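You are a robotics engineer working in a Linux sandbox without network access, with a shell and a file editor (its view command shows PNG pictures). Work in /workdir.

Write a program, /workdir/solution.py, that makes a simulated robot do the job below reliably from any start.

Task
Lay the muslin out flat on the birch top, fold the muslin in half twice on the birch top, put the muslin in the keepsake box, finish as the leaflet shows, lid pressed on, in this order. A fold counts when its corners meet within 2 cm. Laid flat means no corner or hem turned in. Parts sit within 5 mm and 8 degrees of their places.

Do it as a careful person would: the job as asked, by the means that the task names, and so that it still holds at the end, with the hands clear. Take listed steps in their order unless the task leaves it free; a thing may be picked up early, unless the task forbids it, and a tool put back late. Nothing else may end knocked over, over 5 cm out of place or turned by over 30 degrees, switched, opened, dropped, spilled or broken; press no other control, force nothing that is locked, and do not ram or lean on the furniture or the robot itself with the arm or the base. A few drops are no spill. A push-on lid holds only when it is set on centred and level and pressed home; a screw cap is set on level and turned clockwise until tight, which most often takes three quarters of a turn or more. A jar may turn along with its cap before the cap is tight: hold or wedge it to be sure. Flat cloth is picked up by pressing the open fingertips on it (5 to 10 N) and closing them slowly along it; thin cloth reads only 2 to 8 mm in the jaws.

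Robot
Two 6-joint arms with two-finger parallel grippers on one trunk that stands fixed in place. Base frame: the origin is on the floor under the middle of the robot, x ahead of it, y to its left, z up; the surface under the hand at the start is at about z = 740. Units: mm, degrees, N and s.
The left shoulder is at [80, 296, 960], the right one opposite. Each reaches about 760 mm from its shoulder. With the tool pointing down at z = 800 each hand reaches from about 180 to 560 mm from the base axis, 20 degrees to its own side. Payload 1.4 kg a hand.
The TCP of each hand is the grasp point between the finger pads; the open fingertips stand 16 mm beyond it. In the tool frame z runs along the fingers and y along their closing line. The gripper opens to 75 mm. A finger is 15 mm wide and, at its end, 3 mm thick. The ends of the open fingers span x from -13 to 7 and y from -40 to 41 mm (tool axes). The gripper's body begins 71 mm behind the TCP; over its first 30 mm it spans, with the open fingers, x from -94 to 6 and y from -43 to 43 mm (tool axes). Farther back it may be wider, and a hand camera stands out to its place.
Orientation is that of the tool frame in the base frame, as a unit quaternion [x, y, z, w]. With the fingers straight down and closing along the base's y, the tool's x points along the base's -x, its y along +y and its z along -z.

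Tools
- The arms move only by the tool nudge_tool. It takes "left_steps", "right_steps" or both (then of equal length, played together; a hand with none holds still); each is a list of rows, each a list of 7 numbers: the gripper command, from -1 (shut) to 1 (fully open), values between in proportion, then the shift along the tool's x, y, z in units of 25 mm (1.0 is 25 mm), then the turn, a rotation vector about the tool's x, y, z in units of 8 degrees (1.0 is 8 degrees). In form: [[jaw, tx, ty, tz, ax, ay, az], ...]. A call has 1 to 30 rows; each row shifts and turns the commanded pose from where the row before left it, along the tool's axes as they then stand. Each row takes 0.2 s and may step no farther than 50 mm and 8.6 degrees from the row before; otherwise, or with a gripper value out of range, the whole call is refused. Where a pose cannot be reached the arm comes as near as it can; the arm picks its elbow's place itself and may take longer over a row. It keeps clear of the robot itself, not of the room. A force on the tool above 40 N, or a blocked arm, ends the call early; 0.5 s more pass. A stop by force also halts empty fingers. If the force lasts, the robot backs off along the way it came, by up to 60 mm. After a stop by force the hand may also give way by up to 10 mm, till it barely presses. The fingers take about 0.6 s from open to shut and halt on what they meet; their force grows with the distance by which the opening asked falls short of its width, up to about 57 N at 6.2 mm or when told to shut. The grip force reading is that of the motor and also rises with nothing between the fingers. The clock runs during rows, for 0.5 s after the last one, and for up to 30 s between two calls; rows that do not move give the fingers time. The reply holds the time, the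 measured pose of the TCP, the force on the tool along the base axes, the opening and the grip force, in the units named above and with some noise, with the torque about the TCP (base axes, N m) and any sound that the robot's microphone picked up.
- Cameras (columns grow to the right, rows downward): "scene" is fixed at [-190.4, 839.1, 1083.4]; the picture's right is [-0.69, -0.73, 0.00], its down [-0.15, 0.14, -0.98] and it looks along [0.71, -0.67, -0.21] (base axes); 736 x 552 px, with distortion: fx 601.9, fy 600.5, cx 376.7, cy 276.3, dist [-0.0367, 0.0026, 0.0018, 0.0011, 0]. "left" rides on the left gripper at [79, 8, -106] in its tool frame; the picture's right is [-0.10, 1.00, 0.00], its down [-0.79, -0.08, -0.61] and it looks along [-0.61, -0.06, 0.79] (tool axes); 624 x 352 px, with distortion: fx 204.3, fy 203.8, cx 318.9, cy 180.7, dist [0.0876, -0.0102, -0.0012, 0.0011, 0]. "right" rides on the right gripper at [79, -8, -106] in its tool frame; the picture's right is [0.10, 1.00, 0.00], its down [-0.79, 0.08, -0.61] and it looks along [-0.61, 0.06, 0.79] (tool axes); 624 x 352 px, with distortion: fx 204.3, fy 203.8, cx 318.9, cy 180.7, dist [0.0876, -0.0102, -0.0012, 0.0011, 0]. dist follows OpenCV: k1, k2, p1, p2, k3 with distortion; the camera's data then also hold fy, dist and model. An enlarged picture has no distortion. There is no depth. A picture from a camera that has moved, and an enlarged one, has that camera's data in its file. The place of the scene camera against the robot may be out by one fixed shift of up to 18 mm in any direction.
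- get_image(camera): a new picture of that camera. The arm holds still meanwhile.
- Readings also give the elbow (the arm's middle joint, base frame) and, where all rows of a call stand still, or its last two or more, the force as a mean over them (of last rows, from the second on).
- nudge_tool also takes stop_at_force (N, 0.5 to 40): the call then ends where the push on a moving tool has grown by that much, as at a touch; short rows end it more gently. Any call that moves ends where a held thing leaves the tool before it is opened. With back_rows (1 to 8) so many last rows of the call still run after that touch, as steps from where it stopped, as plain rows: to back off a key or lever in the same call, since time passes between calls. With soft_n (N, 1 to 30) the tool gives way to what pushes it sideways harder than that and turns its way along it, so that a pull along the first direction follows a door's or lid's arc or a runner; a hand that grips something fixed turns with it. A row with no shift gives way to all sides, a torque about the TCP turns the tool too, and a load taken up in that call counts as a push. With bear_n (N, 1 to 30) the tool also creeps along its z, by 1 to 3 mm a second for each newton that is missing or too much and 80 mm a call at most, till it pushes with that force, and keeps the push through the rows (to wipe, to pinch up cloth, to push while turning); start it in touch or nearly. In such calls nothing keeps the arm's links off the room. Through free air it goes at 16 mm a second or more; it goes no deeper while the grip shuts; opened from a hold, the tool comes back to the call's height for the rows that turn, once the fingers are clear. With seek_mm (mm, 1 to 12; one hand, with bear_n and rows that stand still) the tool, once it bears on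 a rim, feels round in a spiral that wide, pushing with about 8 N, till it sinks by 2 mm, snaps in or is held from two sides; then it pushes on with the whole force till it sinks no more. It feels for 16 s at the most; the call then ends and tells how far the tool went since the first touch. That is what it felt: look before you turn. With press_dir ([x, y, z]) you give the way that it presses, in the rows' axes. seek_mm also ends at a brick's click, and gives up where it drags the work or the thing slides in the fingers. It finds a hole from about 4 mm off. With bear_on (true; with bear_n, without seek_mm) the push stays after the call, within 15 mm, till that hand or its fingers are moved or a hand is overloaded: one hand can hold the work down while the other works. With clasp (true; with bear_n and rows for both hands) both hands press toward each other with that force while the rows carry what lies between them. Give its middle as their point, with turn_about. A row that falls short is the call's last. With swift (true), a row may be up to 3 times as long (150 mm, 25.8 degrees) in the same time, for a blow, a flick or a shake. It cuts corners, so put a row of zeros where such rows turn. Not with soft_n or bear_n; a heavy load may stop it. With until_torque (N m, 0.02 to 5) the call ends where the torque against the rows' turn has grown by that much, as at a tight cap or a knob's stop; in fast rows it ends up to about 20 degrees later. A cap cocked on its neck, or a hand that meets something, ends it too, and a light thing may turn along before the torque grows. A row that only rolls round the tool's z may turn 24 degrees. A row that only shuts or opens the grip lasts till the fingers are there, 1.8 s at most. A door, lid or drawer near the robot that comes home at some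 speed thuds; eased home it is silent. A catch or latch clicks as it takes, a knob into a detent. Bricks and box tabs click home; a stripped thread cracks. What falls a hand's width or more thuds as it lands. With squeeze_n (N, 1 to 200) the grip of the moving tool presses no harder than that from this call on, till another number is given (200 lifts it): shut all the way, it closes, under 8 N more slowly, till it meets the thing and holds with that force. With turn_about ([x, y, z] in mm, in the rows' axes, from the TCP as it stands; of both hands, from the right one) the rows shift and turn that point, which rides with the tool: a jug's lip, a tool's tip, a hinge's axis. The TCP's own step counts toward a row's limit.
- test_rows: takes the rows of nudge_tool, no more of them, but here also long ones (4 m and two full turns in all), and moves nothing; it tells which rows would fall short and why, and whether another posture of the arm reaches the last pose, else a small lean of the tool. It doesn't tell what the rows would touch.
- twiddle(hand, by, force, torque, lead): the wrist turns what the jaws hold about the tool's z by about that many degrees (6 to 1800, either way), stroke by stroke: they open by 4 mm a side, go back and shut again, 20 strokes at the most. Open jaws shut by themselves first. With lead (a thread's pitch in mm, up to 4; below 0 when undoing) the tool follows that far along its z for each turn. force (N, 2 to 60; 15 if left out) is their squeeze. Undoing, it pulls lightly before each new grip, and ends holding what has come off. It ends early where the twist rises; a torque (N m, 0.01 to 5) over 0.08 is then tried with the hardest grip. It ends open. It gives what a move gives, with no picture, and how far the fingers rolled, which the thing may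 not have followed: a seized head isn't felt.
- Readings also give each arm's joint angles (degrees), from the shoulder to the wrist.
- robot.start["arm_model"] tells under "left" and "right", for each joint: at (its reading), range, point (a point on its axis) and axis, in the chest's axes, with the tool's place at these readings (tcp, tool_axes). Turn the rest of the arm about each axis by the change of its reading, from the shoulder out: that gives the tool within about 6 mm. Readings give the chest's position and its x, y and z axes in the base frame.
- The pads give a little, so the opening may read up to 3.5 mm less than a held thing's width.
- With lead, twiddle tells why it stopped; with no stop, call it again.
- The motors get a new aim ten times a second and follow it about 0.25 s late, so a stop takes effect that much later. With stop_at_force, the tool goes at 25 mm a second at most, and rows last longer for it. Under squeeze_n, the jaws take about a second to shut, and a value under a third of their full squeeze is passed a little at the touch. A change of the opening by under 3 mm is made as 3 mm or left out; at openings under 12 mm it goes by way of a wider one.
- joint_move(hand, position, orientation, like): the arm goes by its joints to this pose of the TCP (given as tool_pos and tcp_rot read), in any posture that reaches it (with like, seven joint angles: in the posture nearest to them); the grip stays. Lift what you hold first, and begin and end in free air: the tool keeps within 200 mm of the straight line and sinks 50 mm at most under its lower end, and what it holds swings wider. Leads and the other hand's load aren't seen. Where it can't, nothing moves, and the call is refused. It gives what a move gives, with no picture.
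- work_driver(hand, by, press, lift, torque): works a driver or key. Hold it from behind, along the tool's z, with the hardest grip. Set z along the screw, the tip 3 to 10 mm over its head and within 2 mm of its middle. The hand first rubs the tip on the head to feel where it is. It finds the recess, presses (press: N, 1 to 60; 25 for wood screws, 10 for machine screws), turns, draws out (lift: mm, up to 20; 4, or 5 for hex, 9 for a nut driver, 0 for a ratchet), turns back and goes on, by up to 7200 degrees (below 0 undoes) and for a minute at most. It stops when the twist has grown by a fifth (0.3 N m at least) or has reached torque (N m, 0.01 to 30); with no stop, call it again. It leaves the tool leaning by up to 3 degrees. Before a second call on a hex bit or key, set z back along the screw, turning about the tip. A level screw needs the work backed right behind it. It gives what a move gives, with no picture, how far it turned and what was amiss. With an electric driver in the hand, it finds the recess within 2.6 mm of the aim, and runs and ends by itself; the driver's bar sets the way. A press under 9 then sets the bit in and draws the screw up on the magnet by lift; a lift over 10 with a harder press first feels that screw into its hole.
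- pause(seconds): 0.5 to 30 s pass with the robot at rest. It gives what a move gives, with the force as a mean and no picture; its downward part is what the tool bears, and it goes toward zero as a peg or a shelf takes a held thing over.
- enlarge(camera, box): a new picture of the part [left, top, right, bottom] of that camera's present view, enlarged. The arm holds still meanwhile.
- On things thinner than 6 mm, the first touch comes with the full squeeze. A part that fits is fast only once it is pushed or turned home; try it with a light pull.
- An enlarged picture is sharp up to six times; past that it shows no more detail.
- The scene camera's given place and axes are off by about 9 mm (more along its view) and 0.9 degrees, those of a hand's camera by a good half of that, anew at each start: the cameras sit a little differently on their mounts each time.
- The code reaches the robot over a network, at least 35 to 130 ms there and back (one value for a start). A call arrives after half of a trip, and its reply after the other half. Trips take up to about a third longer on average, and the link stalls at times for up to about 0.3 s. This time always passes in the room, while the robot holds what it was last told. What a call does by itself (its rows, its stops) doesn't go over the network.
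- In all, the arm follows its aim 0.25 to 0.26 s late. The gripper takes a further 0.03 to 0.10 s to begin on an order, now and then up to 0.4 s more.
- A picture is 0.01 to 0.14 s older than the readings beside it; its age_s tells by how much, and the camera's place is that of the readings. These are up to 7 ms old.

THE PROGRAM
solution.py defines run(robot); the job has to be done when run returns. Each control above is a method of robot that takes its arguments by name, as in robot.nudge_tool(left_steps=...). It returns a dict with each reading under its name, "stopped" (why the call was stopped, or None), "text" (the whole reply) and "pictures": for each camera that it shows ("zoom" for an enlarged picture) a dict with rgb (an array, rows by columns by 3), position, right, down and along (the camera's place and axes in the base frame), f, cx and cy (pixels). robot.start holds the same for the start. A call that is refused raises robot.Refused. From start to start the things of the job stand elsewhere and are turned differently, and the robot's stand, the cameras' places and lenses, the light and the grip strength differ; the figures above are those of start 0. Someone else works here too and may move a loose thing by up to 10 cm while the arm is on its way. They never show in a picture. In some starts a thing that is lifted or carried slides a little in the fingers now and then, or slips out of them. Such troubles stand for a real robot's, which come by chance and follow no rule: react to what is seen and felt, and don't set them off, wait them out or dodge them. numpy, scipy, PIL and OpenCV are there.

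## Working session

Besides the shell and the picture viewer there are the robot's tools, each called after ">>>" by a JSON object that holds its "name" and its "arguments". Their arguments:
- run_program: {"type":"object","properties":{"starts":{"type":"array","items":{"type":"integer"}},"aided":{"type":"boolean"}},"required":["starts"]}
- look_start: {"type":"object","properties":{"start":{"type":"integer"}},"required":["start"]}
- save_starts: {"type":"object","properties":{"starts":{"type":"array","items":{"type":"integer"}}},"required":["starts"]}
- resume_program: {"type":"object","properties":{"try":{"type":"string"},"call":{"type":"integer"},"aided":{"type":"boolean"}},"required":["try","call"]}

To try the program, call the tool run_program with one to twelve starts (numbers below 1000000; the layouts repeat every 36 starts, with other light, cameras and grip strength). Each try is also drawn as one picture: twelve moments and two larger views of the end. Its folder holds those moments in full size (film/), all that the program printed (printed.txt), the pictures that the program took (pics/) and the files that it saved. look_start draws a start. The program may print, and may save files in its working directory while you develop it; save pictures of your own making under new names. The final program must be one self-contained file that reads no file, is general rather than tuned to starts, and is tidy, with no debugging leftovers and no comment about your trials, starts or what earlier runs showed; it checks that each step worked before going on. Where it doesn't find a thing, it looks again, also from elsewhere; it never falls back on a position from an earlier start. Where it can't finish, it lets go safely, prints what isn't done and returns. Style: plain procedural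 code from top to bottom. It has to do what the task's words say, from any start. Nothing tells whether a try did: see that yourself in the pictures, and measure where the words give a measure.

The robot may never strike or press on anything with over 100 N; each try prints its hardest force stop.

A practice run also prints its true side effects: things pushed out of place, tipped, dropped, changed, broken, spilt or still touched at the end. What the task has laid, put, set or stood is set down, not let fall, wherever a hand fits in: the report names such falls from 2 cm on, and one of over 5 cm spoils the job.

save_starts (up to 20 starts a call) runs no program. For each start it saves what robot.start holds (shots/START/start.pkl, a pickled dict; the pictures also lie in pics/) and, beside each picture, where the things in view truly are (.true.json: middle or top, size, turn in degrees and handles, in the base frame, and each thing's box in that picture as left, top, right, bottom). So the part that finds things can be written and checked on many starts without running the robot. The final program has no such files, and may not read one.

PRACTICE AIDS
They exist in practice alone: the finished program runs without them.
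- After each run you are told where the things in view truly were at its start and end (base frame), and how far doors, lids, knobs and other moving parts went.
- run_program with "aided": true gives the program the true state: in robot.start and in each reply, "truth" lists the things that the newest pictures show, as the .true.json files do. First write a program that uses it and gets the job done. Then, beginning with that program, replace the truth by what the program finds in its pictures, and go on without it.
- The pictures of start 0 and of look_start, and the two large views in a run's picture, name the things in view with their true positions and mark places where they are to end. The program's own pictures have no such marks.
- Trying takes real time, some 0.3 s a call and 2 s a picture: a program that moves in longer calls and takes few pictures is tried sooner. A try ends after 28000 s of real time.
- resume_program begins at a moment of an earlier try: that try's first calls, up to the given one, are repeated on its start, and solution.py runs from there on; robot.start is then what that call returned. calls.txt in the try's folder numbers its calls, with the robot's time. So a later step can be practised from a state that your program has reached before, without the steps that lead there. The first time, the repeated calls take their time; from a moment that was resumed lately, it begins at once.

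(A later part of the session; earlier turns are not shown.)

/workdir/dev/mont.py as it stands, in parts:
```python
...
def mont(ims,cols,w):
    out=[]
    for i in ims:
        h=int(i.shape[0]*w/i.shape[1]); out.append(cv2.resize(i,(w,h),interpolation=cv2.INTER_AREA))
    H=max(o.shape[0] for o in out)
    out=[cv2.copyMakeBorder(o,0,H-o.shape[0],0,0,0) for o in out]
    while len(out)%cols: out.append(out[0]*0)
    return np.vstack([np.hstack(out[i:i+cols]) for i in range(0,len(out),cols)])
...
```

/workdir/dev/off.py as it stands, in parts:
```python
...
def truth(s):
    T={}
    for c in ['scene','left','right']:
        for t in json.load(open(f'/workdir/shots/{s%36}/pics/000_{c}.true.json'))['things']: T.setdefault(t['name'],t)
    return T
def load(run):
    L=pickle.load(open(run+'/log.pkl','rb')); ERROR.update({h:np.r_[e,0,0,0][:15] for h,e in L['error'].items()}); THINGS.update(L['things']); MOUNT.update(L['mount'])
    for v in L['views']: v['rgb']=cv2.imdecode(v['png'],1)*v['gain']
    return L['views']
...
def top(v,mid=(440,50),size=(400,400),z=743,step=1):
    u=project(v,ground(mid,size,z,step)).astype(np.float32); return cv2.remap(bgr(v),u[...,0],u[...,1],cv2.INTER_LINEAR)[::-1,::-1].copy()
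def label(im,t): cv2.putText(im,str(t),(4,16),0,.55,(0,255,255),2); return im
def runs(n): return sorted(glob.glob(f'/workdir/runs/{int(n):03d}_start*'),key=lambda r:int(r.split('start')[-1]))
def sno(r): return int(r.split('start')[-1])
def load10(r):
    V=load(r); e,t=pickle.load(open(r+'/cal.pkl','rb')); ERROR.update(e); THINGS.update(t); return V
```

```bash
cd /workdir && cat src/p2_see.py
```

```text
# ---------------------------------------------------------------- pictures

BALANCE = {}                                        # colour gains that give the wood one hue in both cameras
MOUNT = {}                                          # each camera's given pose in its tool's axes


def balance_colours(hand, rgb):
    pixels = cv2.blur(rgb.astype(np.float32), (3, 3)).reshape(-1, 3) + 4
    red, blue = np.log(pixels[:, 0] / pixels[:, 1]), np.log(pixels[:, 2] / pixels[:, 1])
    warm = (pixels[:, 0] > 70) & (red > .1) & (blue < -.2)
    warm &= blue < np.median(blue[warm])
    gains = np.exp([.17 - np.median(red[warm]), 0, -.33 - np.median(blue[warm])])
    BALANCE[hand] = (gains / np.median(pixels[warm, 1])).astype(np.float32)


def as_view(hand, shot):
    position, rotation = reading(hand)
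    axes = np.array([shot['right'], shot['down'], shot['along']]).T
    return {'hand': hand, 'rgb': shot['rgb'] * BALANCE[hand], 'joints': joints(hand, reading(hand)),
            'mount': (rotation.T @ (shot['position'] - position), rotation.T @ axes),
            'focal': np.array([shot['f'], shot.get('fy', shot['f'])]), 'centre': np.array([shot['cx'], shot['cy']]),
            'dist': np.array(shot.get('dist', np.zeros(5)), float)}


def picture(hand):
    return as_view(hand, STATE['robot'].get_image(camera=hand)['pictures'][hand])


def camera(view, error=None, play_in_joints=0):
    error = ERROR[view['hand']] if error is None else error
    position, rotation = true_pose(view['hand'], view['joints'] + play_in_joints, error)
    return position + rotation @ (view['mount'][0] + error[6:9]), rotation @ view['mount'][1] @ turn(error[9:12])


def project(view, points, eye=None):
    """Where points show in the picture; far outside it for those that the lens does not take in."""
    position, rotation = eye or camera(view)
    local = (points - position) @ rotation
    u, v = np.moveaxis(local[..., :2] / np.maximum(local[..., 2:], 1e-3), -1, 0)
    k1, k2, p1, p2, k3 = view['dist']
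    r = np.minimum(u * u + v * v, 6)
    gain = 1 + r * (k1 + r * (k2 + r * k3))
    bent = [u * gain + 2 * p1 * u * v + p2 * (r + 2 * u * u), v * gain + p1 * (r + 2 * v * v) + 2 * p2 * u * v]
    return np.stack(bent, -1) * view['focal'] + view['centre']


def sample(image, pixels, outside=0.):
    return map_coordinates(image, [pixels[..., 1], pixels[..., 0]], order=1, cval=outside, output=float)


def colour(view, name):
    """A map of the picture that is positive where it shows that colour."""
    if name not in view:
        r, g, b = np.moveaxis(cv2.GaussianBlur(view['rgb'], (0, 0), .7) + .03, -1, 0)
        red, blue = np.log(r / g), np.log(b / g)
        view[name] = {
            'dark': lambda: .36 - np.maximum(np.maximum(r, g), b),
            'blue': lambda: np.minimum(blue - red - .12, blue + .02),
            'green': lambda: np.minimum(-red - .04, .04 - blue),
            'red': lambda: red - blue / 2 - .62,
            'wood': lambda: np.minimum(np.minimum(red - .03, .4 - red), -blue - .14),
            'white': lambda: .16 - np.hypot(red - .01, blue + .02),
        }[name]()
        if name != 'dark':
            view[name] = np.minimum(view[name], .1 - colour(view, 'dark'))
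    return view[name]


def ground(middle, size, z, step):
    """A level grid of points about middle; its rows go along x and its columns along y."""
    spans = [middle[i] + np.arange(-size[i] / 2, size[i] / 2 + step / 2, step) for i in range(2)]
    xs, ys = np.meshgrid(*spans, indexing='ij')
    return np.dstack([xs, ys, np.full_like(xs, z)])


# ---------------------------------------------------------------- fitting shapes to outlines

def cuboid(size, bottom=0., spacing=6.):
    """Points on a cuboid's edges, each with the edge's direction and the normals of its two faces."""
    low, high = np.array([[-size[0] / 2, -size[1] / 2, bottom], [size[0] / 2, size[1] / 2, bottom + size[2]]])
    axes, edges = np.eye(3), []
    for along, a, b in ((0, 1, 2), (1, 0, 2), (2, 0, 1)):
        for sign_a, sign_b in ((-1, -1), (-1, 1), (1, -1), (1, 1)):
            corner = np.where(axes[a] * sign_a + axes[b] * sign_b > 0, high, low)
            for run in np.arange(spacing / 2, size[along] - 1, spacing):
                edges.append([corner + axes[along] * run, axes[along], axes[a] * sign_a, axes[b] * sign_b])
    return np.array(edges)


BOX_SIZE, LID_SIZE = (208., 208., 70.), (216., 216., 20.)
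BOX_EDGES, LID_EDGES = cuboid(BOX_SIZE), cuboid(LID_SIZE)


def placed(points, pose):
    return np.asarray(points) @ pose[1].T + pose[0]


def outline(view, edges, pose, eye):
    """Those edge points that bound the shape in this view: the points, their pixels and outward normals."""
    points = placed(edges[:, 0], pose)
    along, face_a, face_b = (edges[:, i] @ pose[1].T for i in (1, 2, 3))
    pixels = project(view, points, eye)
    keep = np.sum((eye[0] - points) * face_a, 1) * np.sum((eye[0] - points) * face_b, 1) < 0
    keep &= np.all((pixels > 4) & (pixels < np.array(view['rgb'].shape[1::-1]) - 5), 1)
    points, pixels = points[keep], pixels[keep]
    normals = (project(view, points + along[keep], eye) - pixels)[:, ::-1] * [1, -1]
    outward = project(view, points + (face_a + face_b)[keep], eye) - pixels
    normals *= (np.sign(np.sum(normals * outward, 1)) / np.linalg.norm(normals, axis=1))[:, None]
    return edges[keep, 0], pixels, normals


def borders(view, expected, inner, outer, weights, reach):
    """Moves each outline point along its normal to where the inner colour meets an outer one."""
    points, pixels, normals = expected
    offsets = np.arange(-reach - 2.5, reach + 2.6, .5)
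    line = pixels[:, None] + offsets[:, None] * normals[:, None]
    level = sample(view['rgb'] @ np.float32(weights), line)
    fall = level[:, 3:-7] - level[:, 7:-3]
    beyond = np.max([sample(colour(view, name), line) for name in outer], 0)
    valid = (sample(colour(view, inner), line)[:, :-10] > 0) & (beyond[:, 10:] > 0) & (fall > .05)
    offsets, rows = offsets[5:-5], np.arange(len(points))[:, None]
    best = np.argmax(fall * valid * (1 - .4 * abs(offsets) / reach), 1)[:, None]
    near = np.clip(best + np.arange(-2, 3), 0, len(offsets) - 1)
    share = np.maximum(fall[rows, near] - fall[rows, best] / 2, 1e-9)
    found = pixels + normals * (np.sum(offsets[near] * share, 1) / share.sum(1))[:, None]
    keep = valid[rows, best].ravel()
    return points[keep], found[keep], normals[keep]


def blue_borders(view, edges, pose, eye, reach):
    return borders(view, outline(view, edges, pose, eye), 'blue', ('wood', 'white'), (-1, 0, 1), reach)


def gaps(view, seen, pose, eye):
    points, pixels, normals = seen
    return np.sum((project(view, placed(points, pose), eye) - pixels) * normals, 1)


def improve(misfit, x, scale):
    """One least-squares step. misfit gives gaps, of which the wide ones count less, and doubts in units of one."""
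    gap, doubt = misfit(x)
    errors = np.r_[gap, doubt]
    slopes = np.array([np.concatenate(misfit(x + nudge)) - errors for nudge in np.eye(len(x)) * 1e-3]) / 1e-3
    weights = np.r_[.3 / (scale ** 2 + gap ** 2), np.ones(len(doubt))]
    return x - np.linalg.solve((slopes * weights) @ slopes.T, slopes @ (weights * errors))


def nudged(pose, change):
    return pose[0] + change[:3], turn(change[3:6]) @ pose[1]


# ---------------------------------------------------------------- calibration

CALIBRATION_POSES = {                               # x, y, z, yaw, pitch, roll
    'left': [(290, 340, 990, -60, 30, 0), (290, 200, 1020, -80, -10, 20), (310, 280, 890, -80, 0, 30),
             (310, 120, 890, -60, 10, 30), (290, -30, 960, 20, -15, -10), (300, 70, 890, 40, -10, -30),
             (310, 340, 920, 70, -20, -30)],
    'right': [(290, -170, 890, -60, -20, 20), (300, 10, 890, -30, 0, -10), (320, 0, 950, 0, 10, 0),
              (380, -10, 960, 30, 10, 10), (300, -90, 900, 70, 30, -20), (260, -270, 970, 80, 20, 0),
              (290, -300, 900, 30, 20, 20)]}
FINGER_ENDS = np.array([[5.3, -39.8, FINGERTIP], [5.3, 39.8, FINGERTIP]])


def square_matches(view, grid, step):
    """For each yaw and place on the grid, how well a blue square of the lid's size fits the view there."""
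    pixels = project(view, grid)
    evidence = np.float32(sample(colour(view, 'blue'), pixels) > 0) - (sample(colour(view, 'wood'), pixels) > 0)
    local = ground((0, 0), (360, 360), 0, step)
    matches = []
    for yaw in range(0, 90, 5):
        size = np.max(abs(local @ turn(yaw * Z)), -1)
        pattern = np.float32(size < 108) - 1.5 * np.float32((size > 112) & (size < 135))
        matches.append(cv2.filter2D(evidence, -1, pattern / np.sum(size < 108), borderType=cv2.BORDER_CONSTANT))
    return np.array(matches)


def rough_squares(views):
    """Rough poses of the two blue squares on the table: the box, which stands to the left, and the lid."""
    grid = ground((380, 0), (560, 1160), TABLE + 40, 8.)
    matches = np.array([square_matches(view, grid, 8.) for view in views])
    total, poses = np.maximum(matches.max(1), 0).sum(0), []
    for _ in range(2):
        middle = grid.reshape(-1, 3)[total.argmax()]
        yaw = 5. * np.maximum(matches[:, :, distance(grid, middle) < 50].max(2), 0).sum(0).argmax()
        poses.append((at_height(middle, TABLE), turn(wrap(yaw, 90) * Z)))
        total[distance(grid, middle) < 210] = 0
    return sorted(poses, key=lambda pose: -pose[0][1])


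def finger_ends(views):
    """The pixels of the open fingers' ends, which stand still while the background changes."""
    zoom = 4
    level = np.percentile([view['rgb'][..., 0] for view in views], 70, axis=0).astype(np.float32)
    level = cv2.resize(level, None, fx=zoom, fy=zoom, interpolation=cv2.INTER_CUBIC)
    ends = []
    for guess in project(views[0], FINGER_ENDS, views[0]['mount']):
        left, top = ((guess - 30) * zoom).astype(int)
        window = level[top:top + 60 * zoom, left:left + 60 * zoom]
        dark = np.uint8(window < (np.percentile(window, 3) + np.percentile(window, 65)) / 2)
        _, labels, stats, _ = cv2.connectedComponentsWithStats(dark)
        rows, columns = np.nonzero(labels == 1 + stats[1:, 4].argmax())
        ends.append([columns[rows <= rows.min() + zoom].mean() + left, rows.min() + top])
    return (np.array(ends) + .5) / zoom - .5


def fit_arms(views):
    """Finds both arms' errors, and the poses of box and lid, that explain all views. Gives the worst view's gap."""
    rough = rough_squares(views)
    own = {hand: [view for view in views if view['hand'] == hand] for hand in HANDS}
    ends = {hand: finger_ends(own[hand]) for hand in HANDS}
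    arm = [.7, .7, 1, 2.5, 2.5, 2.5, 6, 6, 6, .4, .4, .4, 15, 6, 4]
    backlash = [.2, .08, .08, .15, .15, .15] * len(views)
    spread = np.r_[arm, arm, [50, 50, .7, .01, .01, 15], [50, 50, 6, 2, 2, 15], backlash]
    x = np.zeros(len(spread))

    def unpack(x):
        errors = {'left': x[:15], 'right': x[15:30]}
        eyes = [camera(view, errors[view['hand']], play) for view, play in zip(views, x[42:].reshape(-1, 6))]
        return errors, [nudged(rough[0], x[30:36]), nudged(rough[1], x[36:42])], eyes

    def arm_doubts(hand, error):
        """The fingers' ends show where they are, and the readings are right within millimetres at rest."""
        view, q = own[hand][0], joints(hand, rest_pose(hand))
        eye = view['mount'][0] + error[6:9], view['mount'][1] @ turn(error[9:12])
        return np.r_[(project(view, FINGER_ENDS, eye) - ends[hand]).ravel() / .6,
                     (true_pose(hand, q, error)[0] - tool_pose(hand, q)[0]) / 4]

    def view_gaps(x):
        _, poses, eyes = unpack(x)
        return [np.concatenate([gaps(view, part, pose, eye) for part, pose in zip(both, poses)])
                for view, both, eye in zip(views, seen, eyes)]

    def misfit(x):
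        return np.concatenate(view_gaps(x)), np.r_[x / spread, arm_doubts('left', x[:15]), arm_doubts('right', x[15:30])]

    for reach in (40, 30, 22, 15, 9, 5, 3, 3):
        _, poses, eyes = unpack(x)
        seen = [[blue_borders(view, edges, pose, eye, reach) for edges, pose in zip((BOX_EDGES, LID_EDGES), poses)]
                for view, eye in zip(views, eyes)]
        x = improve(misfit, x, reach / 5)
    errors, (THINGS['box'], THINGS['lid']), _ = unpack(x)
    ERROR.update(errors)
    return max(np.median(abs(gap)) if len(gap) > 15 else np.inf for gap in view_gaps(x))


def calibrate():
    for _ in range(3):
        views = []
        for hand in HANDS:
            ERROR[hand] = np.zeros(15)
            park(hand, jaw=75)
        for hand in HANDS:
            for pose in CALIBRATION_POSES[hand]:
                move(hand, (np.array(pose[:3], float), downward(*pose[3:])), rest=2)
                views.append(picture(hand))
            park(hand)
        if fit_arms(views) < .5:
            return
    raise RuntimeError('the box and its lid were not found')


def begin(robot):
    STATE.update(robot=robot, reply=robot.start)
    for hand in HANDS:
        AIM[hand], JAW[hand] = reading(hand), 75.
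        balance_colours(hand, robot.start['pictures'][hand]['rgb'])
        MOUNT[hand] = as_view(hand, robot.start['pictures'][hand])['mount']
```

```bash
cd /workdir && cat dev/dbg.py dev/x0.py dev/x1.py dev/e7.py dev/off.py dev/mk.sh
```

```text
# ================= development layer
import pickle, time, traceback
np.set_printoptions(precision=1, suppress=True, linewidth=220)
DBG = {'views': [], 'calls': 0, 'truth': {}}
def say(*a):
    if 'out' not in DBG: DBG['out'] = open('out.txt', 'w')
    print(f"[{DBG['calls']} t{STATE['reply']['time_s']:.0f}]", *a, file=DBG['out'], flush=True)
class Proxy:
    def __init__(self, robot): self.robot = robot; self.start = robot.start; self.Refused = robot.Refused; self.note(robot.start)
    def note(self, r):
        if 'truth' in r: DBG['truth'].update({t['name']: t for t in r['truth']})
    def __getattr__(self, name):
        def call(**k):
            r = getattr(self.robot, name)(**k); DBG['calls'] += 1; self.note(r)
            if name == 'nudge_tool':
                odd = [l for l in r['text'].split('\n') if not l.startswith(('left_', 'right_', 'chest', 'time_s', 'truth', 'head')) and 'joints allow' not in l]
                if odd: say('  !!', odd)
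            return r
        return call
_as_view = as_view
def as_view(hand, shot):
    v = _as_view(hand, shot)
    DBG['views'].append(dict({k: w for k, w in v.items() if k != 'rgb'}, png=cv2.imencode('.png', shot['rgb'])[1], gain=BALANCE[hand], call=DBG['calls'],
        tag=[f.name for f in traceback.extract_stack()[-6:-1]], truth=dict(DBG['truth']), things=dict(THINGS), jaw=JAW.get(hand), t=STATE['reply']['time_s']))
    return v
def muslin(tag=''):
    m = DBG['truth'].get('muslin', {})
    say(tag, 'muslin', [list(map(int, c)) for c in m.get('own_corners', [])], m.get('lies_open'), m.get('top_z'))
    return np.array(m.get('own_corners'))
def state(hand, tag=''):
    r = STATE['reply']; say(' ', tag, hand, where(hand)[0], 'aim', aimed(hand)[0], 'F', r.get(hand + '_mean force', r[hand + '_wrist_force']), 'w', opening(hand), r[hand + '_grip_force'])
def run(robot):
    t = time.time()
    try: main(Proxy(robot))
    except Exception: say(traceback.format_exc()); print('EXC', traceback.format_exc().split('\n')[-2])
    finally:
        say('end; real', round(time.time() - t))
        pickle.dump(dict(views=DBG['views'], error=ERROR, things=THINGS, mount=MOUNT, extra=DBG.get('extra')), open('log.pkl', 'wb'))
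STARTS = {-190.4: 0, -1076.1: 1, -183.2: 2, -150.0: 3, 141.5: 4, 91.3: 5, 145.1: 6, -69.2: 7, 124.0: 8, -431.3: 9, -166.3: 10, 167.9: 11, -263.1: 12, -59.2: 13, -333.3: 14, -29.3: 15, -257.6: 16, 33.6: 17, -447.9: 18, 11.2: 19, -254.6: 20, -1.5: 21, -322.0: 22, 37.2: 23, -107.8: 24, -93.2: 25, -201.4: 26, -19.9: 27, -260.4: 28, 120.2: 29, 113.9: 30, 21.8: 31, 89.6: 32, -731.4: 33, 38.0: 34, -196.0: 35}
def start_no(robot):
    return STARTS[round(float(robot.start['pictures']['scene']['position'][0]), 1)]
def T(name): return np.array(DBG['truth'][name]['centre'])
def slide_box(to):
    pos, rot = THINGS['box']; yaw = wrap(bearing(rot[:, 0]), 90)
    pose = pitched('left', placed([-10, -102, 52], THINGS['box']), yaw)
    move('left', raised('left', pose, 45), jaw=30); home_in({'left': raised('left', pose, 45)}, 4)
    move('left', pose, step=20); grip('left', 0); state('left', 'box held')
    goal = (pose[0] + at_height(to - pos, 0), pose[1]); move('left', corrected('left', goal, 1), step=15); home_in({'left': goal})
    THINGS['box'] = pos + at_height(where('left')[0] - pose[0], 0), rot
    grip('left', 30); shift('left', 50 * Z); say('box', THINGS['box'][0], T('keepsake box'))
def lid_aside():
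    box = THINGS['box'][0]; pos, rot = THINGS['lid']; yaw = wrap(bearing(rot[:, 0]), 90)
    x = box[0] - 65; y = box[1] - 560
    for n in ('toy brick', 'tooth tin'):
        if T(n)[0] < x + 108 + 38: y = max(y, T(n)[1] + 108 + 40)
    pose = pitched('right', placed([0, 0, 25], THINGS['lid']), 10 + yaw / 2)
    move('right', raised('right', pose, 45), jaw=55); home_in({'right': raised('right', pose, 45)}, 3)
    move('right', pose, step=20); home_in({'right': pose}); grip('right', 0); state('right', 'lid held')
    goal = np.array([x, y, pose[0][2]]), turn(-yaw * Z) @ pose[1]
    move('right', raised('right', pose, 40), raised('right', goal, 40), step=25); home_in({'right': raised('right', goal, 40)}, 4)
    shift('right', -48 * Z, step=15); state('right', 'lid down'); grip('right', 55); shift('right', 60 * Z); say('lid', goal[0], T('keepsake lid'), DBG['truth']['keepsake lid']['yaw'])
def pinch(spots, width=45, deep=13, rows=8, pic=True):
    poses = {}
    for h, (p, yaw, least) in spots.items():
        poses[h] = pitched(h, at_height(p, TABLE), yaw, least) or pitched(h, at_height(p, TABLE), yaw + 180, least)
        if poses[h] is None: say('no pose', h, p, yaw); return False
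    move_both({h: raised(h, p, 75) for h, p in poses.items()}, jaw=width)
    near = {h: (p[0] + 18 * Z, p[1]) for h, p in poses.items()}
    move_both(near, step=25); home_in(near, 3, 2)
    move_both({h: (aimed(h)[0] - (18 + deep) * Z, aimed(h)[1]) for h in poses}, step=12)
    for h in poses:
        state(h, 'down')
        if pic: picture(h)
    w = np.linspace(width, 0, rows + 1)[1:]
    play({h: [(aimed(h)[0] + .6 * (i % 2) * Z, aimed(h)[1]) for i in range(1, rows + 3)] for h in poses}, dict.fromkeys(poses, w))
    for h in poses: state(h, 'shut')
    move_both({h: (aimed(h)[0] + (deep + 12) * Z, aimed(h)[1]) for h in poses}, step=12)
    for h in poses:
        state(h, 'up')
        if pic: picture(h)
    return all(opening(h) > .5 for h in poses)
def corner(h, k, inside=12, **kw):
    for t in range(3):
        c = muslin('pre'); d = unit((T('muslin') - c[k])[:2])
        if pinch({h: (c[k, :2] + (inside + 5 * t) * d, bearing(d), 0)}, **kw): return True
        grip(h, 45); shift(h, 50 * Z)
def two(x, z, half, yaw=40, pitch=0, **k):
    y = STATE['mid']
    return {h: leaning(h, [x, y + half * SIDE[h], z], downward(-yaw * SIDE[h], pitch)) for h in HANDS}
def overview():
    y = STATE['mid']
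    move_both({h: leaning(h, [STATE['near'] + 130, y + 150 * SIDE[h], 1020], downward(-80 * SIDE[h], 12)) for h in HANDS}, jaw=75, rest=1)
    for h in HANDS: picture(h)
def prepare(robot):
    begin(robot); calibrate(); STATE['home'] = THINGS['box']; b = THINGS['box'][0]
    STATE['mid'] = b[1] - 238; STATE['near'] = max(b[0] - 90, 230)
    lid_aside(); park('right'); slide_box(b + 45 * Y); park('left')
def lay(yaw, forward, H=112, pitch=0):
    x0 = STATE['near']; robot = STATE['robot']
    move_both(two(400, 880, 105, yaw, pitch)); move_both(two(400, 1030, H, yaw, pitch), rest=1); muslin('hang'); robot.get_image(camera='scene')
    prof = [(0, 990), (25, 965), (55, 950), (90, 940), (125, 927), (160, 910), (195, 888), (225, 862), (255, 832), (280, 802), (300, 778), (318, 764)]
    a, sg = (x0 - 62, 1) if forward else (x0 + 325, -1)
    move_both(two(a, 1010, H, yaw, pitch)); muslin('begin')
    P = [two(a + sg * d, z, H, yaw, pitch) for d, z in prof]
    play({h: [p[h] for p in P[:7]] for h in HANDS}); muslin('half'); robot.get_image(camera='scene')
    play({h: [p[h] for p in P[7:]] for h in HANDS}); muslin('laid')
    move_both(two(a + sg * 322, 762, H + 4, yaw, pitch), jaw=40, rest=1); move_both(two(a + sg * 325, 830, H + 10, yaw, pitch)); muslin('released'); overview()
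def main(robot):
    s = start_no(robot); prepare(robot); v = [0, 8, 12, 22, 26, 31, 29, 1].index(s) % 4; y = STATE['mid']; x0 = STATE['near']; say('variant', v)
    corner('left', 3)
    shift('left', 40 * Z); move('left', leaning('left', [450, y + 160, 850], downward(-60, 15, -20))); muslin('left up')
    corner('right', 0); shift('right', 40 * Z)
    yaw, forward = [(80, 0), (45, 0), (80, 1), (45, 1)][v]
    lay(yaw, forward, pitch=8 if yaw > 60 else 0)
    # second round, pleats along the edge
    c = muslin('again'); e = unit((c[3] - c[0])[:2]); n = np.array([e[1], -e[0]]); n *= np.sign(n @ (T('muslin') - c[0])[:2])
    if forward: yl, yr = -65, 65
    else: yl, yr = bearing(-e) + 10, bearing(e) - 10
    ok = pinch({'left': (c[3, :2] - 18 * e + 14 * n, yl, 8), 'right': (c[0, :2] + 18 * e + 14 * n, yr, 8)}, width=42); muslin('pinched')
    if ok: lay(80, 0, pitch=8)
import sys,pickle,json,glob; sys.path.insert(0,'/workdir/dev')
import sol
from sol import *
from mont import mont
np.set_printoptions(precision=1,suppress=True,linewidth=220)
def truth(s):
    T={}
    for c in ['scene','left','right']:
        for t in json.load(open(f'/workdir/shots/{s%36}/pics/000_{c}.true.json'))['things']: T.setdefault(t['name'],t)
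    return T
def load(run):
    L=pickle.load(open(run+'/log.pkl','rb')); ERROR.update({h:np.r_[e,0,0,0][:15] for h,e in L['error'].items()}); THINGS.update(L['things']); MOUNT.update(L['mount'])
    for v in L['views']: v['rgb']=cv2.imdecode(v['png'],1)*v['gain']
    return L['views']
def bgr(v): return np.clip(v['rgb'][:,:,::-1]*135,0,255).astype(np.uint8).copy()
def top(v,mid=(440,50),size=(400,400),z=743,step=1):
    u=project(v,ground(mid,size,z,step)).astype(np.float32); return cv2.remap(bgr(v),u[...,0],u[...,1],cv2.INTER_LINEAR)[::-1,::-1].copy()
def label(im,t): cv2.putText(im,str(t),(4,16),0,.55,(0,255,255),2); return im
def runs(n): return sorted(glob.glob(f'/workdir/runs/{int(n):03d}_start*'),key=lambda r:int(r.split('start')[-1]))
def sno(r): return int(r.split('start')[-1])
def load10(r):
    V=load(r); e,t=pickle.load(open(r+'/cal.pkl','rb')); ERROR.update(e); THINGS.update(t); return V
cd /workdir; cat src/p[1-8]*.py > dev/sol.py; cat dev/sol.py dev/dbg.py dev/x0.py dev/x1.py dev/$1.py > solution.py; python3 -m py_compile solution.py; date
```

```bash
cd /workdir && for s in 0 26 12 29 22 1; do echo == $s; grep -E "muslin|variant|!!|Error|no pose" runs/012_start$s/out.txt | grep -v " pre " | cut -c1-190; done; ls runs/012_start26 runs/012_start26/film; cat dev/v.py dev/mont.py
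```

```text
== 0
[53 t69] variant 0
[63 t88] left up muslin [[356, 107, 742], [452, 8, 752], [519, 233, 741], [431, 250, 823]] 0.33 869.0
[75 t104] hang muslin [[396, -41, 1019], [410, 45, 803], [384, 173, 900], [403, 206, 996]] 0.19 1042.0
[77 t106] begin muslin [[611, -38, 999], [628, 49, 795], [591, 172, 899], [621, 203, 986]] 0.18 1033.0
[78 t108] half muslin [[415, -45, 879], [534, 30, 754], [388, 175, 761], [418, 210, 853]] 0.29 898.0
[80 t110] laid muslin [[293, -48, 752], [519, 32, 754], [398, 161, 744], [291, 212, 744]] 0.56 788.0
[82 t112] released muslin [[277, -42, 748], [519, 32, 754], [400, 159, 741], [285, 208, 741]] 0.58 785.0
[85 t114] again muslin [[277, -42, 748], [519, 32, 754], [400, 159, 741], [285, 208, 741]] 0.58 785.0
[89 t118]   !! ['stops so far: 1, the hardest at 40 N', 'stopped in row 3 (right hand): the force on the tool passed its limit at 40 N (the readings are from after the stop); the commanded p
[92 t119]   !! ['stops so far: 1, the hardest at 40 N']
[93 t128]   !! ['stops so far: 1, the hardest at 40 N']
[95 t129] pinched muslin [[287, -45, 763], [508, 36, 754], [400, 155, 741], [282, 202, 755]] 0.53 799.0
[96 t129]   !! ['stops so far: 1, the hardest at 40 N']
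[97 t130]   !! ['stops so far: 1, the hardest at 40 N']
[97 t132] hang muslin [[394, -42, 1018], [401, 53, 807], [400, 138, 916], [387, 191, 1002]] 0.15 1047.0
[99 t132]   !! ['stops so far: 1, the hardest at 40 N']
[99 t134] begin muslin [[604, -39, 1001], [633, 57, 805], [608, 136, 920], [604, 191, 987]] 0.17 1039.0
[100 t134]   !! ['stops so far: 1, the hardest at 40 N']
[100 t136] half muslin [[417, -44, 881], [528, 40, 753], [405, 132, 781], [406, 198, 860]] 0.25 905.0
[102 t136]   !! ['stops so far: 1, the hardest at 40 N']
[102 t138] laid muslin [[290, -50, 752], [500, 31, 751], [385, 156, 741], [286, 196, 744]] 0.48 789.0
[103 t138]   !! ['stops so far: 1, the hardest at 40 N']
[104 t139]   !! ['stops so far: 1, the hardest at 40 N']
[104 t140] released muslin [[283, -46, 744], [500, 31, 751], [385, 156, 741], [286, 207, 741]] 0.51 781.0
[105 t140]   !! ['stops so far: 1, the hardest at 40 N']
== 26
[51 t66]   !! ["left hand out of reach, approached as far as the arm can: row 1 (row 1: the arm can't take that pose from this posture; short by 0.0 mm and 4.0 degrees)"]
[53 t70] variant 0
[64 t90] left up muslin [[380, 59, 754], [502, 4, 741], [519, 243, 743], [412, 252, 802]] 0.35 873.0
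[75 t105] hang muslin [[392, -44, 1018], [445, 21, 788], [373, 169, 884], [363, 215, 983]] 0.19 1036.0
[77 t107] begin muslin [[598, -43, 1006], [654, 11, 793], [583, 181, 882], [581, 211, 965]] 0.2 1031.0
[78 t109] half muslin [[405, -47, 875], [553, 1, 741], [418, 180, 741], [383, 215, 840]] 0.39 895.0
[80 t111] laid muslin [[286, -46, 760], [537, 18, 741], [389, 159, 742], [281, 214, 741]] 0.61 786.0
[82 t113] released muslin [[274, -43, 741], [537, 19, 741], [390, 159, 742], [272, 217, 741]] 0.67 780.0
[85 t115] again muslin [[274, -43, 741], [537, 19, 741], [390, 159, 742], [272, 217, 741]] 0.67 780.0
[96 t131] pinched muslin [[290, -41, 766], [524, 10, 741], [391, 160, 742], [286, 212, 774]] 0.62 774.0
[98 t134] hang muslin [[397, -44, 1028], [362, -17, 782], [352, 187, 752], [382, 210, 1019]] 0.13 1028.0
[100 t136] begin muslin [[599, -44, 1011], [602, -34, 779], [585, 173, 741], [582, 211, 1003]] 0.18 1018.0
[101 t138] half muslin [[410, -49, 879], [549, -13, 742], [591, 211, 750], [399, 212, 879]] 0.65 879.0
[103 t140] laid muslin [[293, -47, 768], [529, -50, 741], [537, 222, 749], [289, 212, 767]] 0.9 768.0
[105 t142] released muslin [[270, -42, 761], [529, -50, 741], [537, 222, 749], [271, 216, 747]] 0.94 761.0
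== 12
[53 t68] variant 2
[63 t83] left up muslin [[364, 100, 741], [480, 23, 745], [492, 233, 809], [450, 238, 829]] 0.32 907.0
[75 t105] hang muslin [[394, -44, 1026], [423, 47, 826], [406, 168, 995], [398, 191, 1009]] 0.19 1083.0
[77 t107] begin muslin [[220, -46, 1002], [223, 56, 806], [228, 161, 973], [222, 193, 995]] 0.17 1067.0
[78 t109] half muslin [[416, -44, 888], [381, 74, 746], [419, 163, 855], [411, 194, 877]] 0.19 947.0
[80 t111] laid muslin [[533, -43, 761], [383, 72, 748], [525, 134, 741], [540, 191, 756]] 0.3 826.0
[82 t112] released muslin [[559, -28, 773], [383, 72, 747], [524, 134, 741], [534, 200, 750]] 0.36 775.0
[85 t114] again muslin [[560, -28, 773], [383, 72, 747], [524, 134, 741], [534, 200, 750]] 0.36 775.0
[95 t135] pinched muslin [[538, -23, 759], [385, 63, 752], [523, 133, 741], [520, 180, 756]] 0.36 773.0
[97 t138] hang muslin [[396, -38, 1032], [378, -85, 823], [416, 174, 780], [398, 187, 1022]] 0.13 1043.0
[99 t140] begin muslin [[603, -37, 1003], [617, -66, 794], [664, 193, 782], [604, 186, 1014]] 0.2 1029.0
[100 t142] half muslin [[426, -30, 898], [522, -88, 741], [587, 172, 745], [418, 189, 885]] 0.5 907.0
[102 t144] laid muslin [[294, -41, 758], [492, -88, 741], [543, 176, 745], [298, 186, 766]] 0.78 772.0
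[104 t146] released muslin [[305, -43, 764], [490, -89, 741], [544, 175, 746], [286, 210, 750]] 0.85 769.0
== 29
[53 t71] variant 2
[63 t85] left up muslin [[389, 38, 743], [495, -2, 740], [563, 108, 743], [443, 246, 825]] 0.3 847.0
[74 t101] hang muslin [[395, -46, 1019], [421, 1, 902], [391, 129, 827], [396, 202, 1013]] 0.15 1045.0
[76 t102] begin muslin [[221, -48, 1008], [226, -6, 883], [178, 125, 815], [219, 201, 994]] 0.16 1026.0
[77 t104] half muslin [[411, -52, 891], [419, -14, 766], [346, 118, 741], [410, 199, 873]] 0.19 909.0
[79 t106] laid muslin [[534, -44, 771], [471, -13, 758], [371, 124, 741], [539, 198, 755]] 0.37 799.0
[81 t108] released muslin [[540, -45, 753], [471, -16, 760], [371, 124, 741], [532, 208, 744]] 0.4 783.0
[84 t110] again muslin [[540, -45, 753], [471, -16, 760], [371, 124, 741], [532, 208, 744]] 0.4 783.0
[91 t116]   !! ['stopped in row 3 (left hand): the held thing left the tool; the commanded pose is now the measured one']
[94 t120] pinched muslin [[520, -38, 757], [484, -27, 763], [371, 114, 741], [512, 189, 763]] 0.39 784.0
[96 t123] hang muslin [[395, -38, 1007], [385, -31, 785], [388, 206, 795], [398, 184, 1023]] 0.17 1031.0
[98 t125] begin muslin [[609, -37, 1002], [610, -52, 789], [638, 190, 784], [610, 178, 1009]] 0.21 1027.0
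[99 t128] half muslin [[406, -51, 865], [577, -55, 743], [595, 213, 744], [416, 188, 875]] 0.62 882.0
[101 t129] laid muslin [[291, -45, 752], [542, -44, 743], [535, 229, 744], [293, 188, 759]] 0.84 766.0
[103 t131] released muslin [[283, -53, 749], [544, -43, 743], [543, 229, 744], [278, 212, 741]] 0.93 756.0
== 22
[53 t70] variant 3
[63 t84] left up muslin [[379, 99, 741], [478, 8, 741], [560, 222, 744], [433, 248, 819]] 0.34 868.0
[74 t109] hang muslin [[391, -36, 1025], [425, 51, 786], [385, 185, 881], [379, 196, 1000]] 0.21 1042.0
[76 t110] begin muslin [[220, -38, 1012], [216, 49, 771], [207, 202, 863], [203, 200, 987]] 0.18 1022.0
[77 t113] half muslin [[412, -34, 896], [318, 46, 744], [386, 208, 750], [388, 199, 869]] 0.32 903.0
[79 t114] laid muslin [[529, -34, 774], [345, 52, 744], [441, 182, 745], [518, 197, 752]] 0.52 786.0
[81 t116] released muslin [[561, -41, 764], [345, 53, 744], [442, 190, 746], [539, 217, 759]] 0.59 766.0
[84 t118] again muslin [[563, -41, 764], [345, 53, 744], [442, 190, 746], [541, 218, 754]] 0.59 766.0
[95 t129] pinched muslin [[541, -37, 745], [359, 49, 744], [451, 211, 749], [521, 216, 753]] 0.59 767.0
[97 t132] hang muslin [[396, -40, 1012], [355, -89, 823], [407, 153, 745], [397, 202, 1012]] 0.15 1021.0
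[99 t134] begin muslin [[611, -37, 998], [602, -86, 803], [618, 158, 741], [604, 201, 1003]] 0.18 1015.0
[100 t136] half muslin [[417, -43, 875], [511, -62, 741], [591, 161, 741], [417, 208, 877]] 0.56 885.0
[102 t138] laid muslin [[294, -47, 747], [477, -85, 741], [555, 156, 741], [294, 205, 755]] 0.84 766.0
[104 t140] released muslin [[309, -60, 751], [477, -85, 741], [555, 156, 741], [293, 207, 757]] 0.86 759.0
== 1
[54 t71] variant 3
[64 t96] left up muslin [[429, 195, 741], [488, 71, 742], [540, 221, 741], [434, 243, 820]] 0.21 859.0
[64 t96] no pose right [440.9 193.2] -8.746162262555211
[66 t98] no pose right [445.8 192.3] -8.972626614896392
[68 t100] no pose right [450.7 191.6] -8.972626614896392
[73 t108] hang muslin [[445, 159, 865], [458, 91, 851], [451, 228, 892], [383, 197, 995]] 0.15 1033.0
[75 t109] begin muslin [[255, 151, 843], [258, 88, 830], [269, 231, 873], [208, 198, 982]] 0.15 1017.0
[76 t111] half muslin [[434, 175, 741], [452, 94, 742], [457, 234, 755], [397, 202, 865]] 0.15 900.0
[78 t113] laid muslin [[443, 174, 741], [461, 82, 741], [528, 254, 741], [528, 198, 746]] 0.24 782.0
[80 t115] released muslin [[443, 174, 741], [461, 82, 741], [528, 254, 741], [529, 199, 747]] 0.25 783.0
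[83 t117] again muslin [[443, 174, 741], [461, 82, 741], [528, 254, 741], [529, 199, 747]] 0.25 784.0
[84 t117]   !! ['stops so far: 1', 'stopped in row 7 (left hand): the arm was blocked (arm near the other arm); the commanded pose is now the measured one']
[85 t120]   !! ['left hand out of reach, approached as far as the arm can: row 3 (row 3: the arm would meet the other arm; short by 10.0 mm and 0.0 degrees)', 'right hand out of reach, appro
[86 t121]   !! ['stops so far: 3', 'stopped in row 3 (left hand): the arm was blocked (hand on the other arm); the commanded pose is now the measured one']
[87 t122]   !! ['left hand out of reach, approached as far as the arm can: row 3 (row 3: the arm would meet the other arm; short by 12.0 mm and 0.0 degrees)', 'right hand out of reach, appro
[88 t123]   !! ['stops so far: 3']
[91 t124]   !! ['stops so far: 3']
[92 t128]   !! ['stops so far: 3']
[94 t130] pinched muslin [[443, 174, 741], [461, 82, 741], [528, 254, 741], [529, 199, 747]] 0.25 784.0
runs/012_start26:
calls.txt
film
film.png
log.pkl
out.txt
pics
printed.txt
solution.py

runs/012_start26/film:
00_0s.png
01_12s.png
02_29s.png
03_42s.png
04_53s.png
05_64s.png
06_86s.png
07_100s.png
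08_105s.png
09_115s.png
10_135s.png
11_144s.png
import sys,glob; sys.path.insert(0,'/workdir/dev')
from mont import *
# usage: v.py rundir pattern cols width [from:to[:step]]
fs=sorted(glob.glob(sys.argv[1]+'/'+sys.argv[2]),key=lambda f:int(''.join(c for c in f.split('/')[-1].split('_')[0] if c.isdigit()) or 0))
if len(sys.argv)>5: fs=fs[slice(*[int(x) if x else None for x in sys.argv[5].split(':')])]
ims=[]
for f in fs:
    im=cv2.imread(f); cv2.putText(im,f.split('/')[-1][:-4],(5,im.shape[0]-8),0,.7,(0,255,255),2); ims.append(im)
cv2.imwrite('/workdir/dev/a.png',mont(ims,int(sys.argv[3]),int(sys.argv[4]))); print(len(ims))
import pickle,numpy as np,cv2,sys
def mont(ims,cols,w):
    out=[]
    for i in ims:
        h=int(i.shape[0]*w/i.shape[1]); out.append(cv2.resize(i,(w,h),interpolation=cv2.INTER_AREA))
    H=max(o.shape[0] for o in out)
    out=[cv2.copyMakeBorder(o,0,H-o.shape[0],0,0,0) for o in out]
    while len(out)%cols: out.append(out[0]*0)
    return np.vstack([np.hstack(out[i:i+cols]) for i in range(0,len(out),cols)])
if __name__=='__main__':
    for c in ['scene','left','right']:
        ims=[]
        for s in range(36):
            d=pickle.load(open(f'shots/{s}/start.pkl','rb'))
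            im=d['pictures'][c]['rgb'][:,:,::-1].copy()
            cv2.putText(im,str(s),(10,40),0,1.3,(0,255,255),3); ims.append(im)
            if c=='scene': print(s,d['pictures'][c]['position'],d['pictures'][c]['f'],d['pictures'][c]['rgb'].shape,d['pictures']['left']['f'],d['pictures']['left']['rgb'].shape,d['left_tool_pos'],d['right_tool_pos'],d['chest position'])
        cv2.imwrite(f'dev/m_{c}.png',mont(ims,6,330))
```

```bash
cd /workdir/dev && ls ../runs/012_start26/pics | tail -30 && cat > t9.py <<'E'
from off import *
ims=[]
for s in (26,29,22,12,0):
    V=load(f'../runs/012_start{s}')
    O=[v for v in V if 'overview' in v['tag']]
    for v in O: ims.append(label(top(v,(420,80),(400,400)),f"{s} {v['hand']} {v['call']}"))
cv2.imwrite('a.png',mont(ims,4,260))
E
OMP_NUM_THREADS=1 python3 t9.py
```

```text
076_left.json
076_left.png
084_right.json
084_right.png
088_right.json
088_right.png
093_scene.json
093_scene.png
096_scene.json
096_scene.png
101_left.json
101_left.png
103_right.json
103_right.png
110_left.json
110_left.png
111_right.json
111_right.png
115_left.json
115_left.png
116_right.json
116_right.png
119_scene.json
119_scene.png
122_scene.json
122_scene.png
127_left.json
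127_left.png
128_right.json
128_right.png
```

View /workdir/dev/a.png

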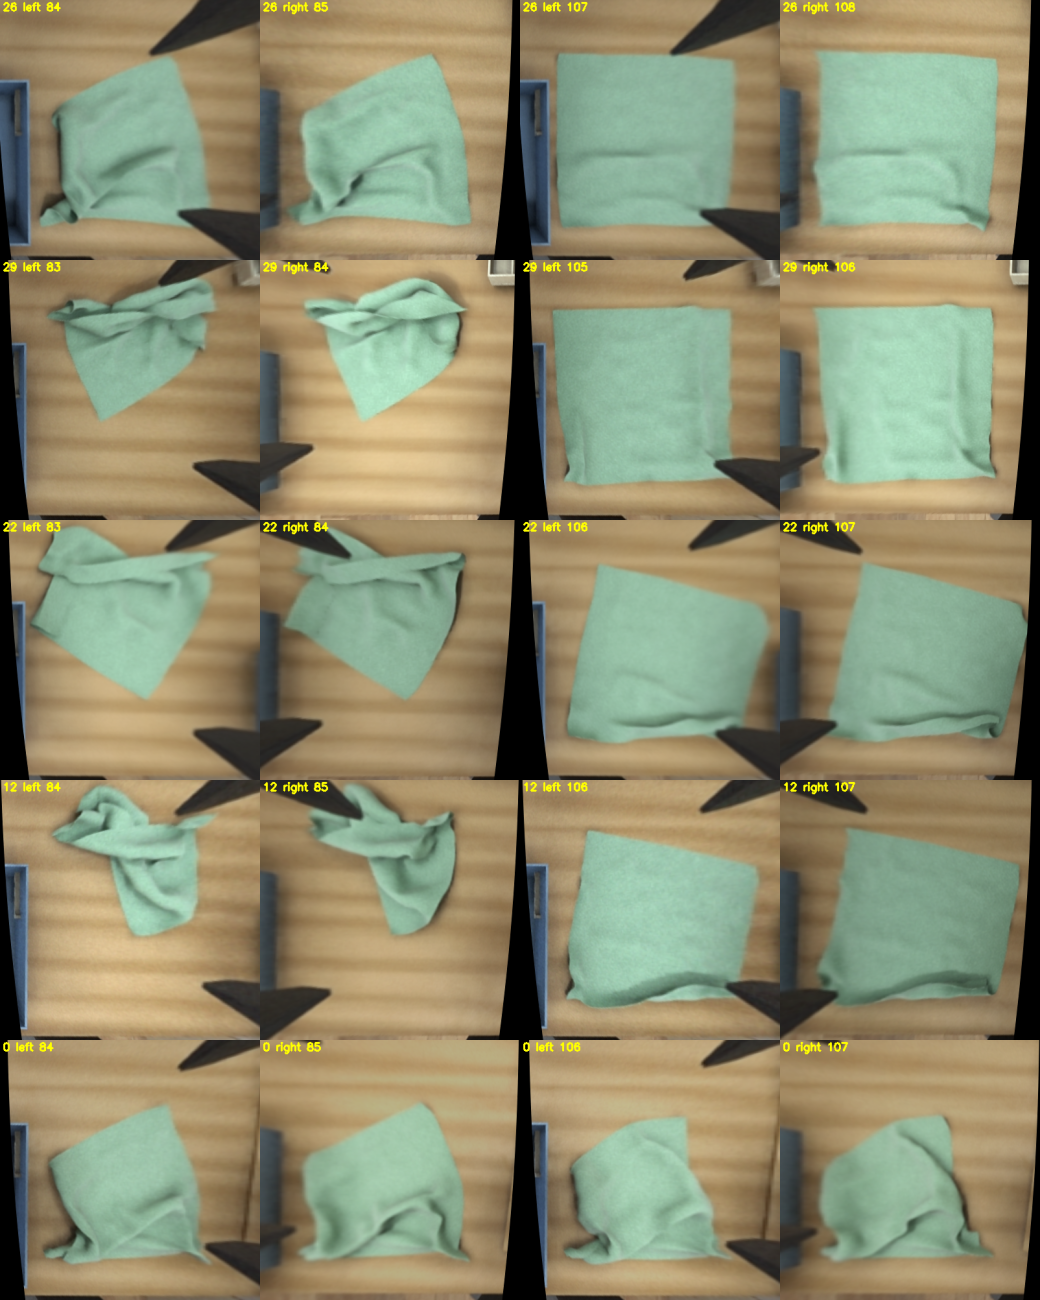

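View /workdir/runs/012_start26/film.png

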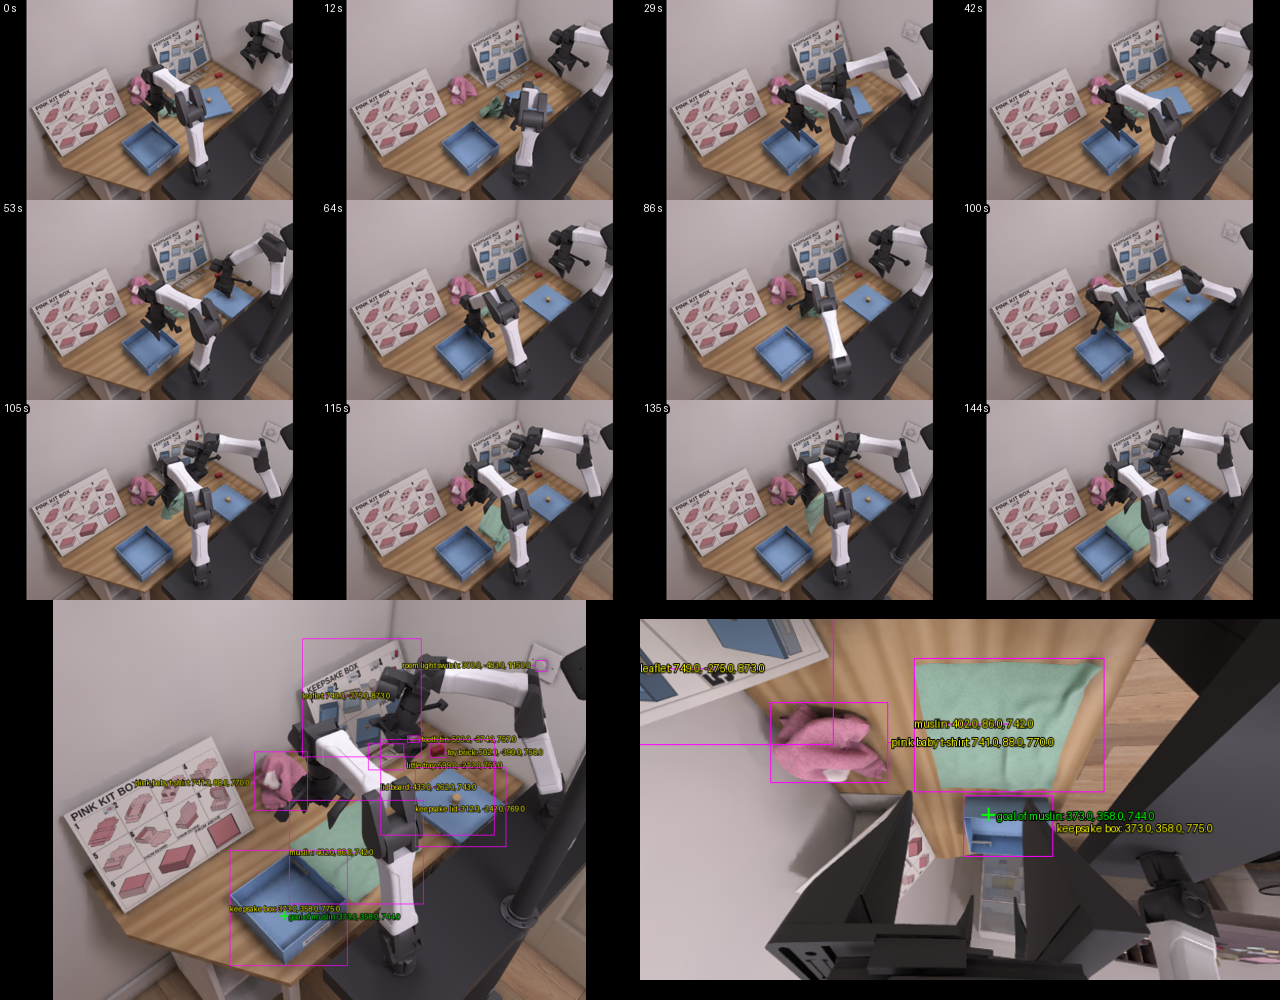

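```bash
cd /workdir/dev && cat > t9.py <<'E'
from off import *
ims=[]
for r in runs(10):
    V=load10(r); v=V[21]; m=v['truth'].get('muslin') or truth(sno(r))['muslin']; c=np.array(m['own_corners']); mid=np.array(m['centre'])
    im=top(v,mid,(260,260),746,.8)
    for k,p in enumerate(c):
        q=(int(162-(p[1]-mid[1])/.8),int(162-(p[0]-mid[0])/.8)); cv2.circle(im,q,3,(0,0,255),-1); cv2.putText(im,f'{k}:{p[2]-740:.0f}',q,0,.45,(0,0,255),1)
    ims.append(label(im,f"{sno(r)} {mid[0]:.0f},{mid[1]:.0f} h{m['top_z']-740:.0f}"))
cv2.imwrite('a.png',mont(ims,4,326))
E
OMP_NUM_THREADS=1 python3 t9.py; grep -v muslin ../runs/012_start0/out.txt | sed -n '18,34p' | cut -c1-250; sed -n '100,108p' ../runs/012_start0/calls.txt | cut -c1-200
```

```text
[92 t128]   shut right [291.3 -26.2 755.3] aim [291.7 -26.2 755.1] F [0.7, 0.6, 0.1] w 1.9 57.3
[93 t128]   !! ['stops so far: 1, the hardest at 40 N']
[93 t129]   up left [294.7 194.4 776.2] aim [296.  193.6 781.6] F [-0.3, 0.5, -2.1] w 2.2 56.9
[94 t129]   up right [290.  -27.9 772.6] aim [291.7 -26.2 780.1] F [0.2, -0.1, -2.6] w 1.9 57.1
[96 t129]   !! ['stops so far: 1, the hardest at 40 N']
[97 t130]   !! ['stops so far: 1, the hardest at 40 N']
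[99 t132]   !! ['stops so far: 1, the hardest at 40 N']
[100 t134]   !! ['stops so far: 1, the hardest at 40 N']
[102 t136]   !! ['stops so far: 1, the hardest at 40 N']
[103 t138]   !! ['stops so far: 1, the hardest at 40 N']
[104 t139]   !! ['stops so far: 1, the hardest at 40 N']
[105 t140]   !! ['stops so far: 1, the hardest at 40 N']
[107 t142] end; real 278
100 135.8 s nudge_tool
101 135.9 s get_image
102 137.7 s nudge_tool
103 138.7 s nudge_tool
104 139.7 s nudge_tool
105 141.7 s nudge_tool
106 141.8 s get_image
107 141.9 s get_image
```

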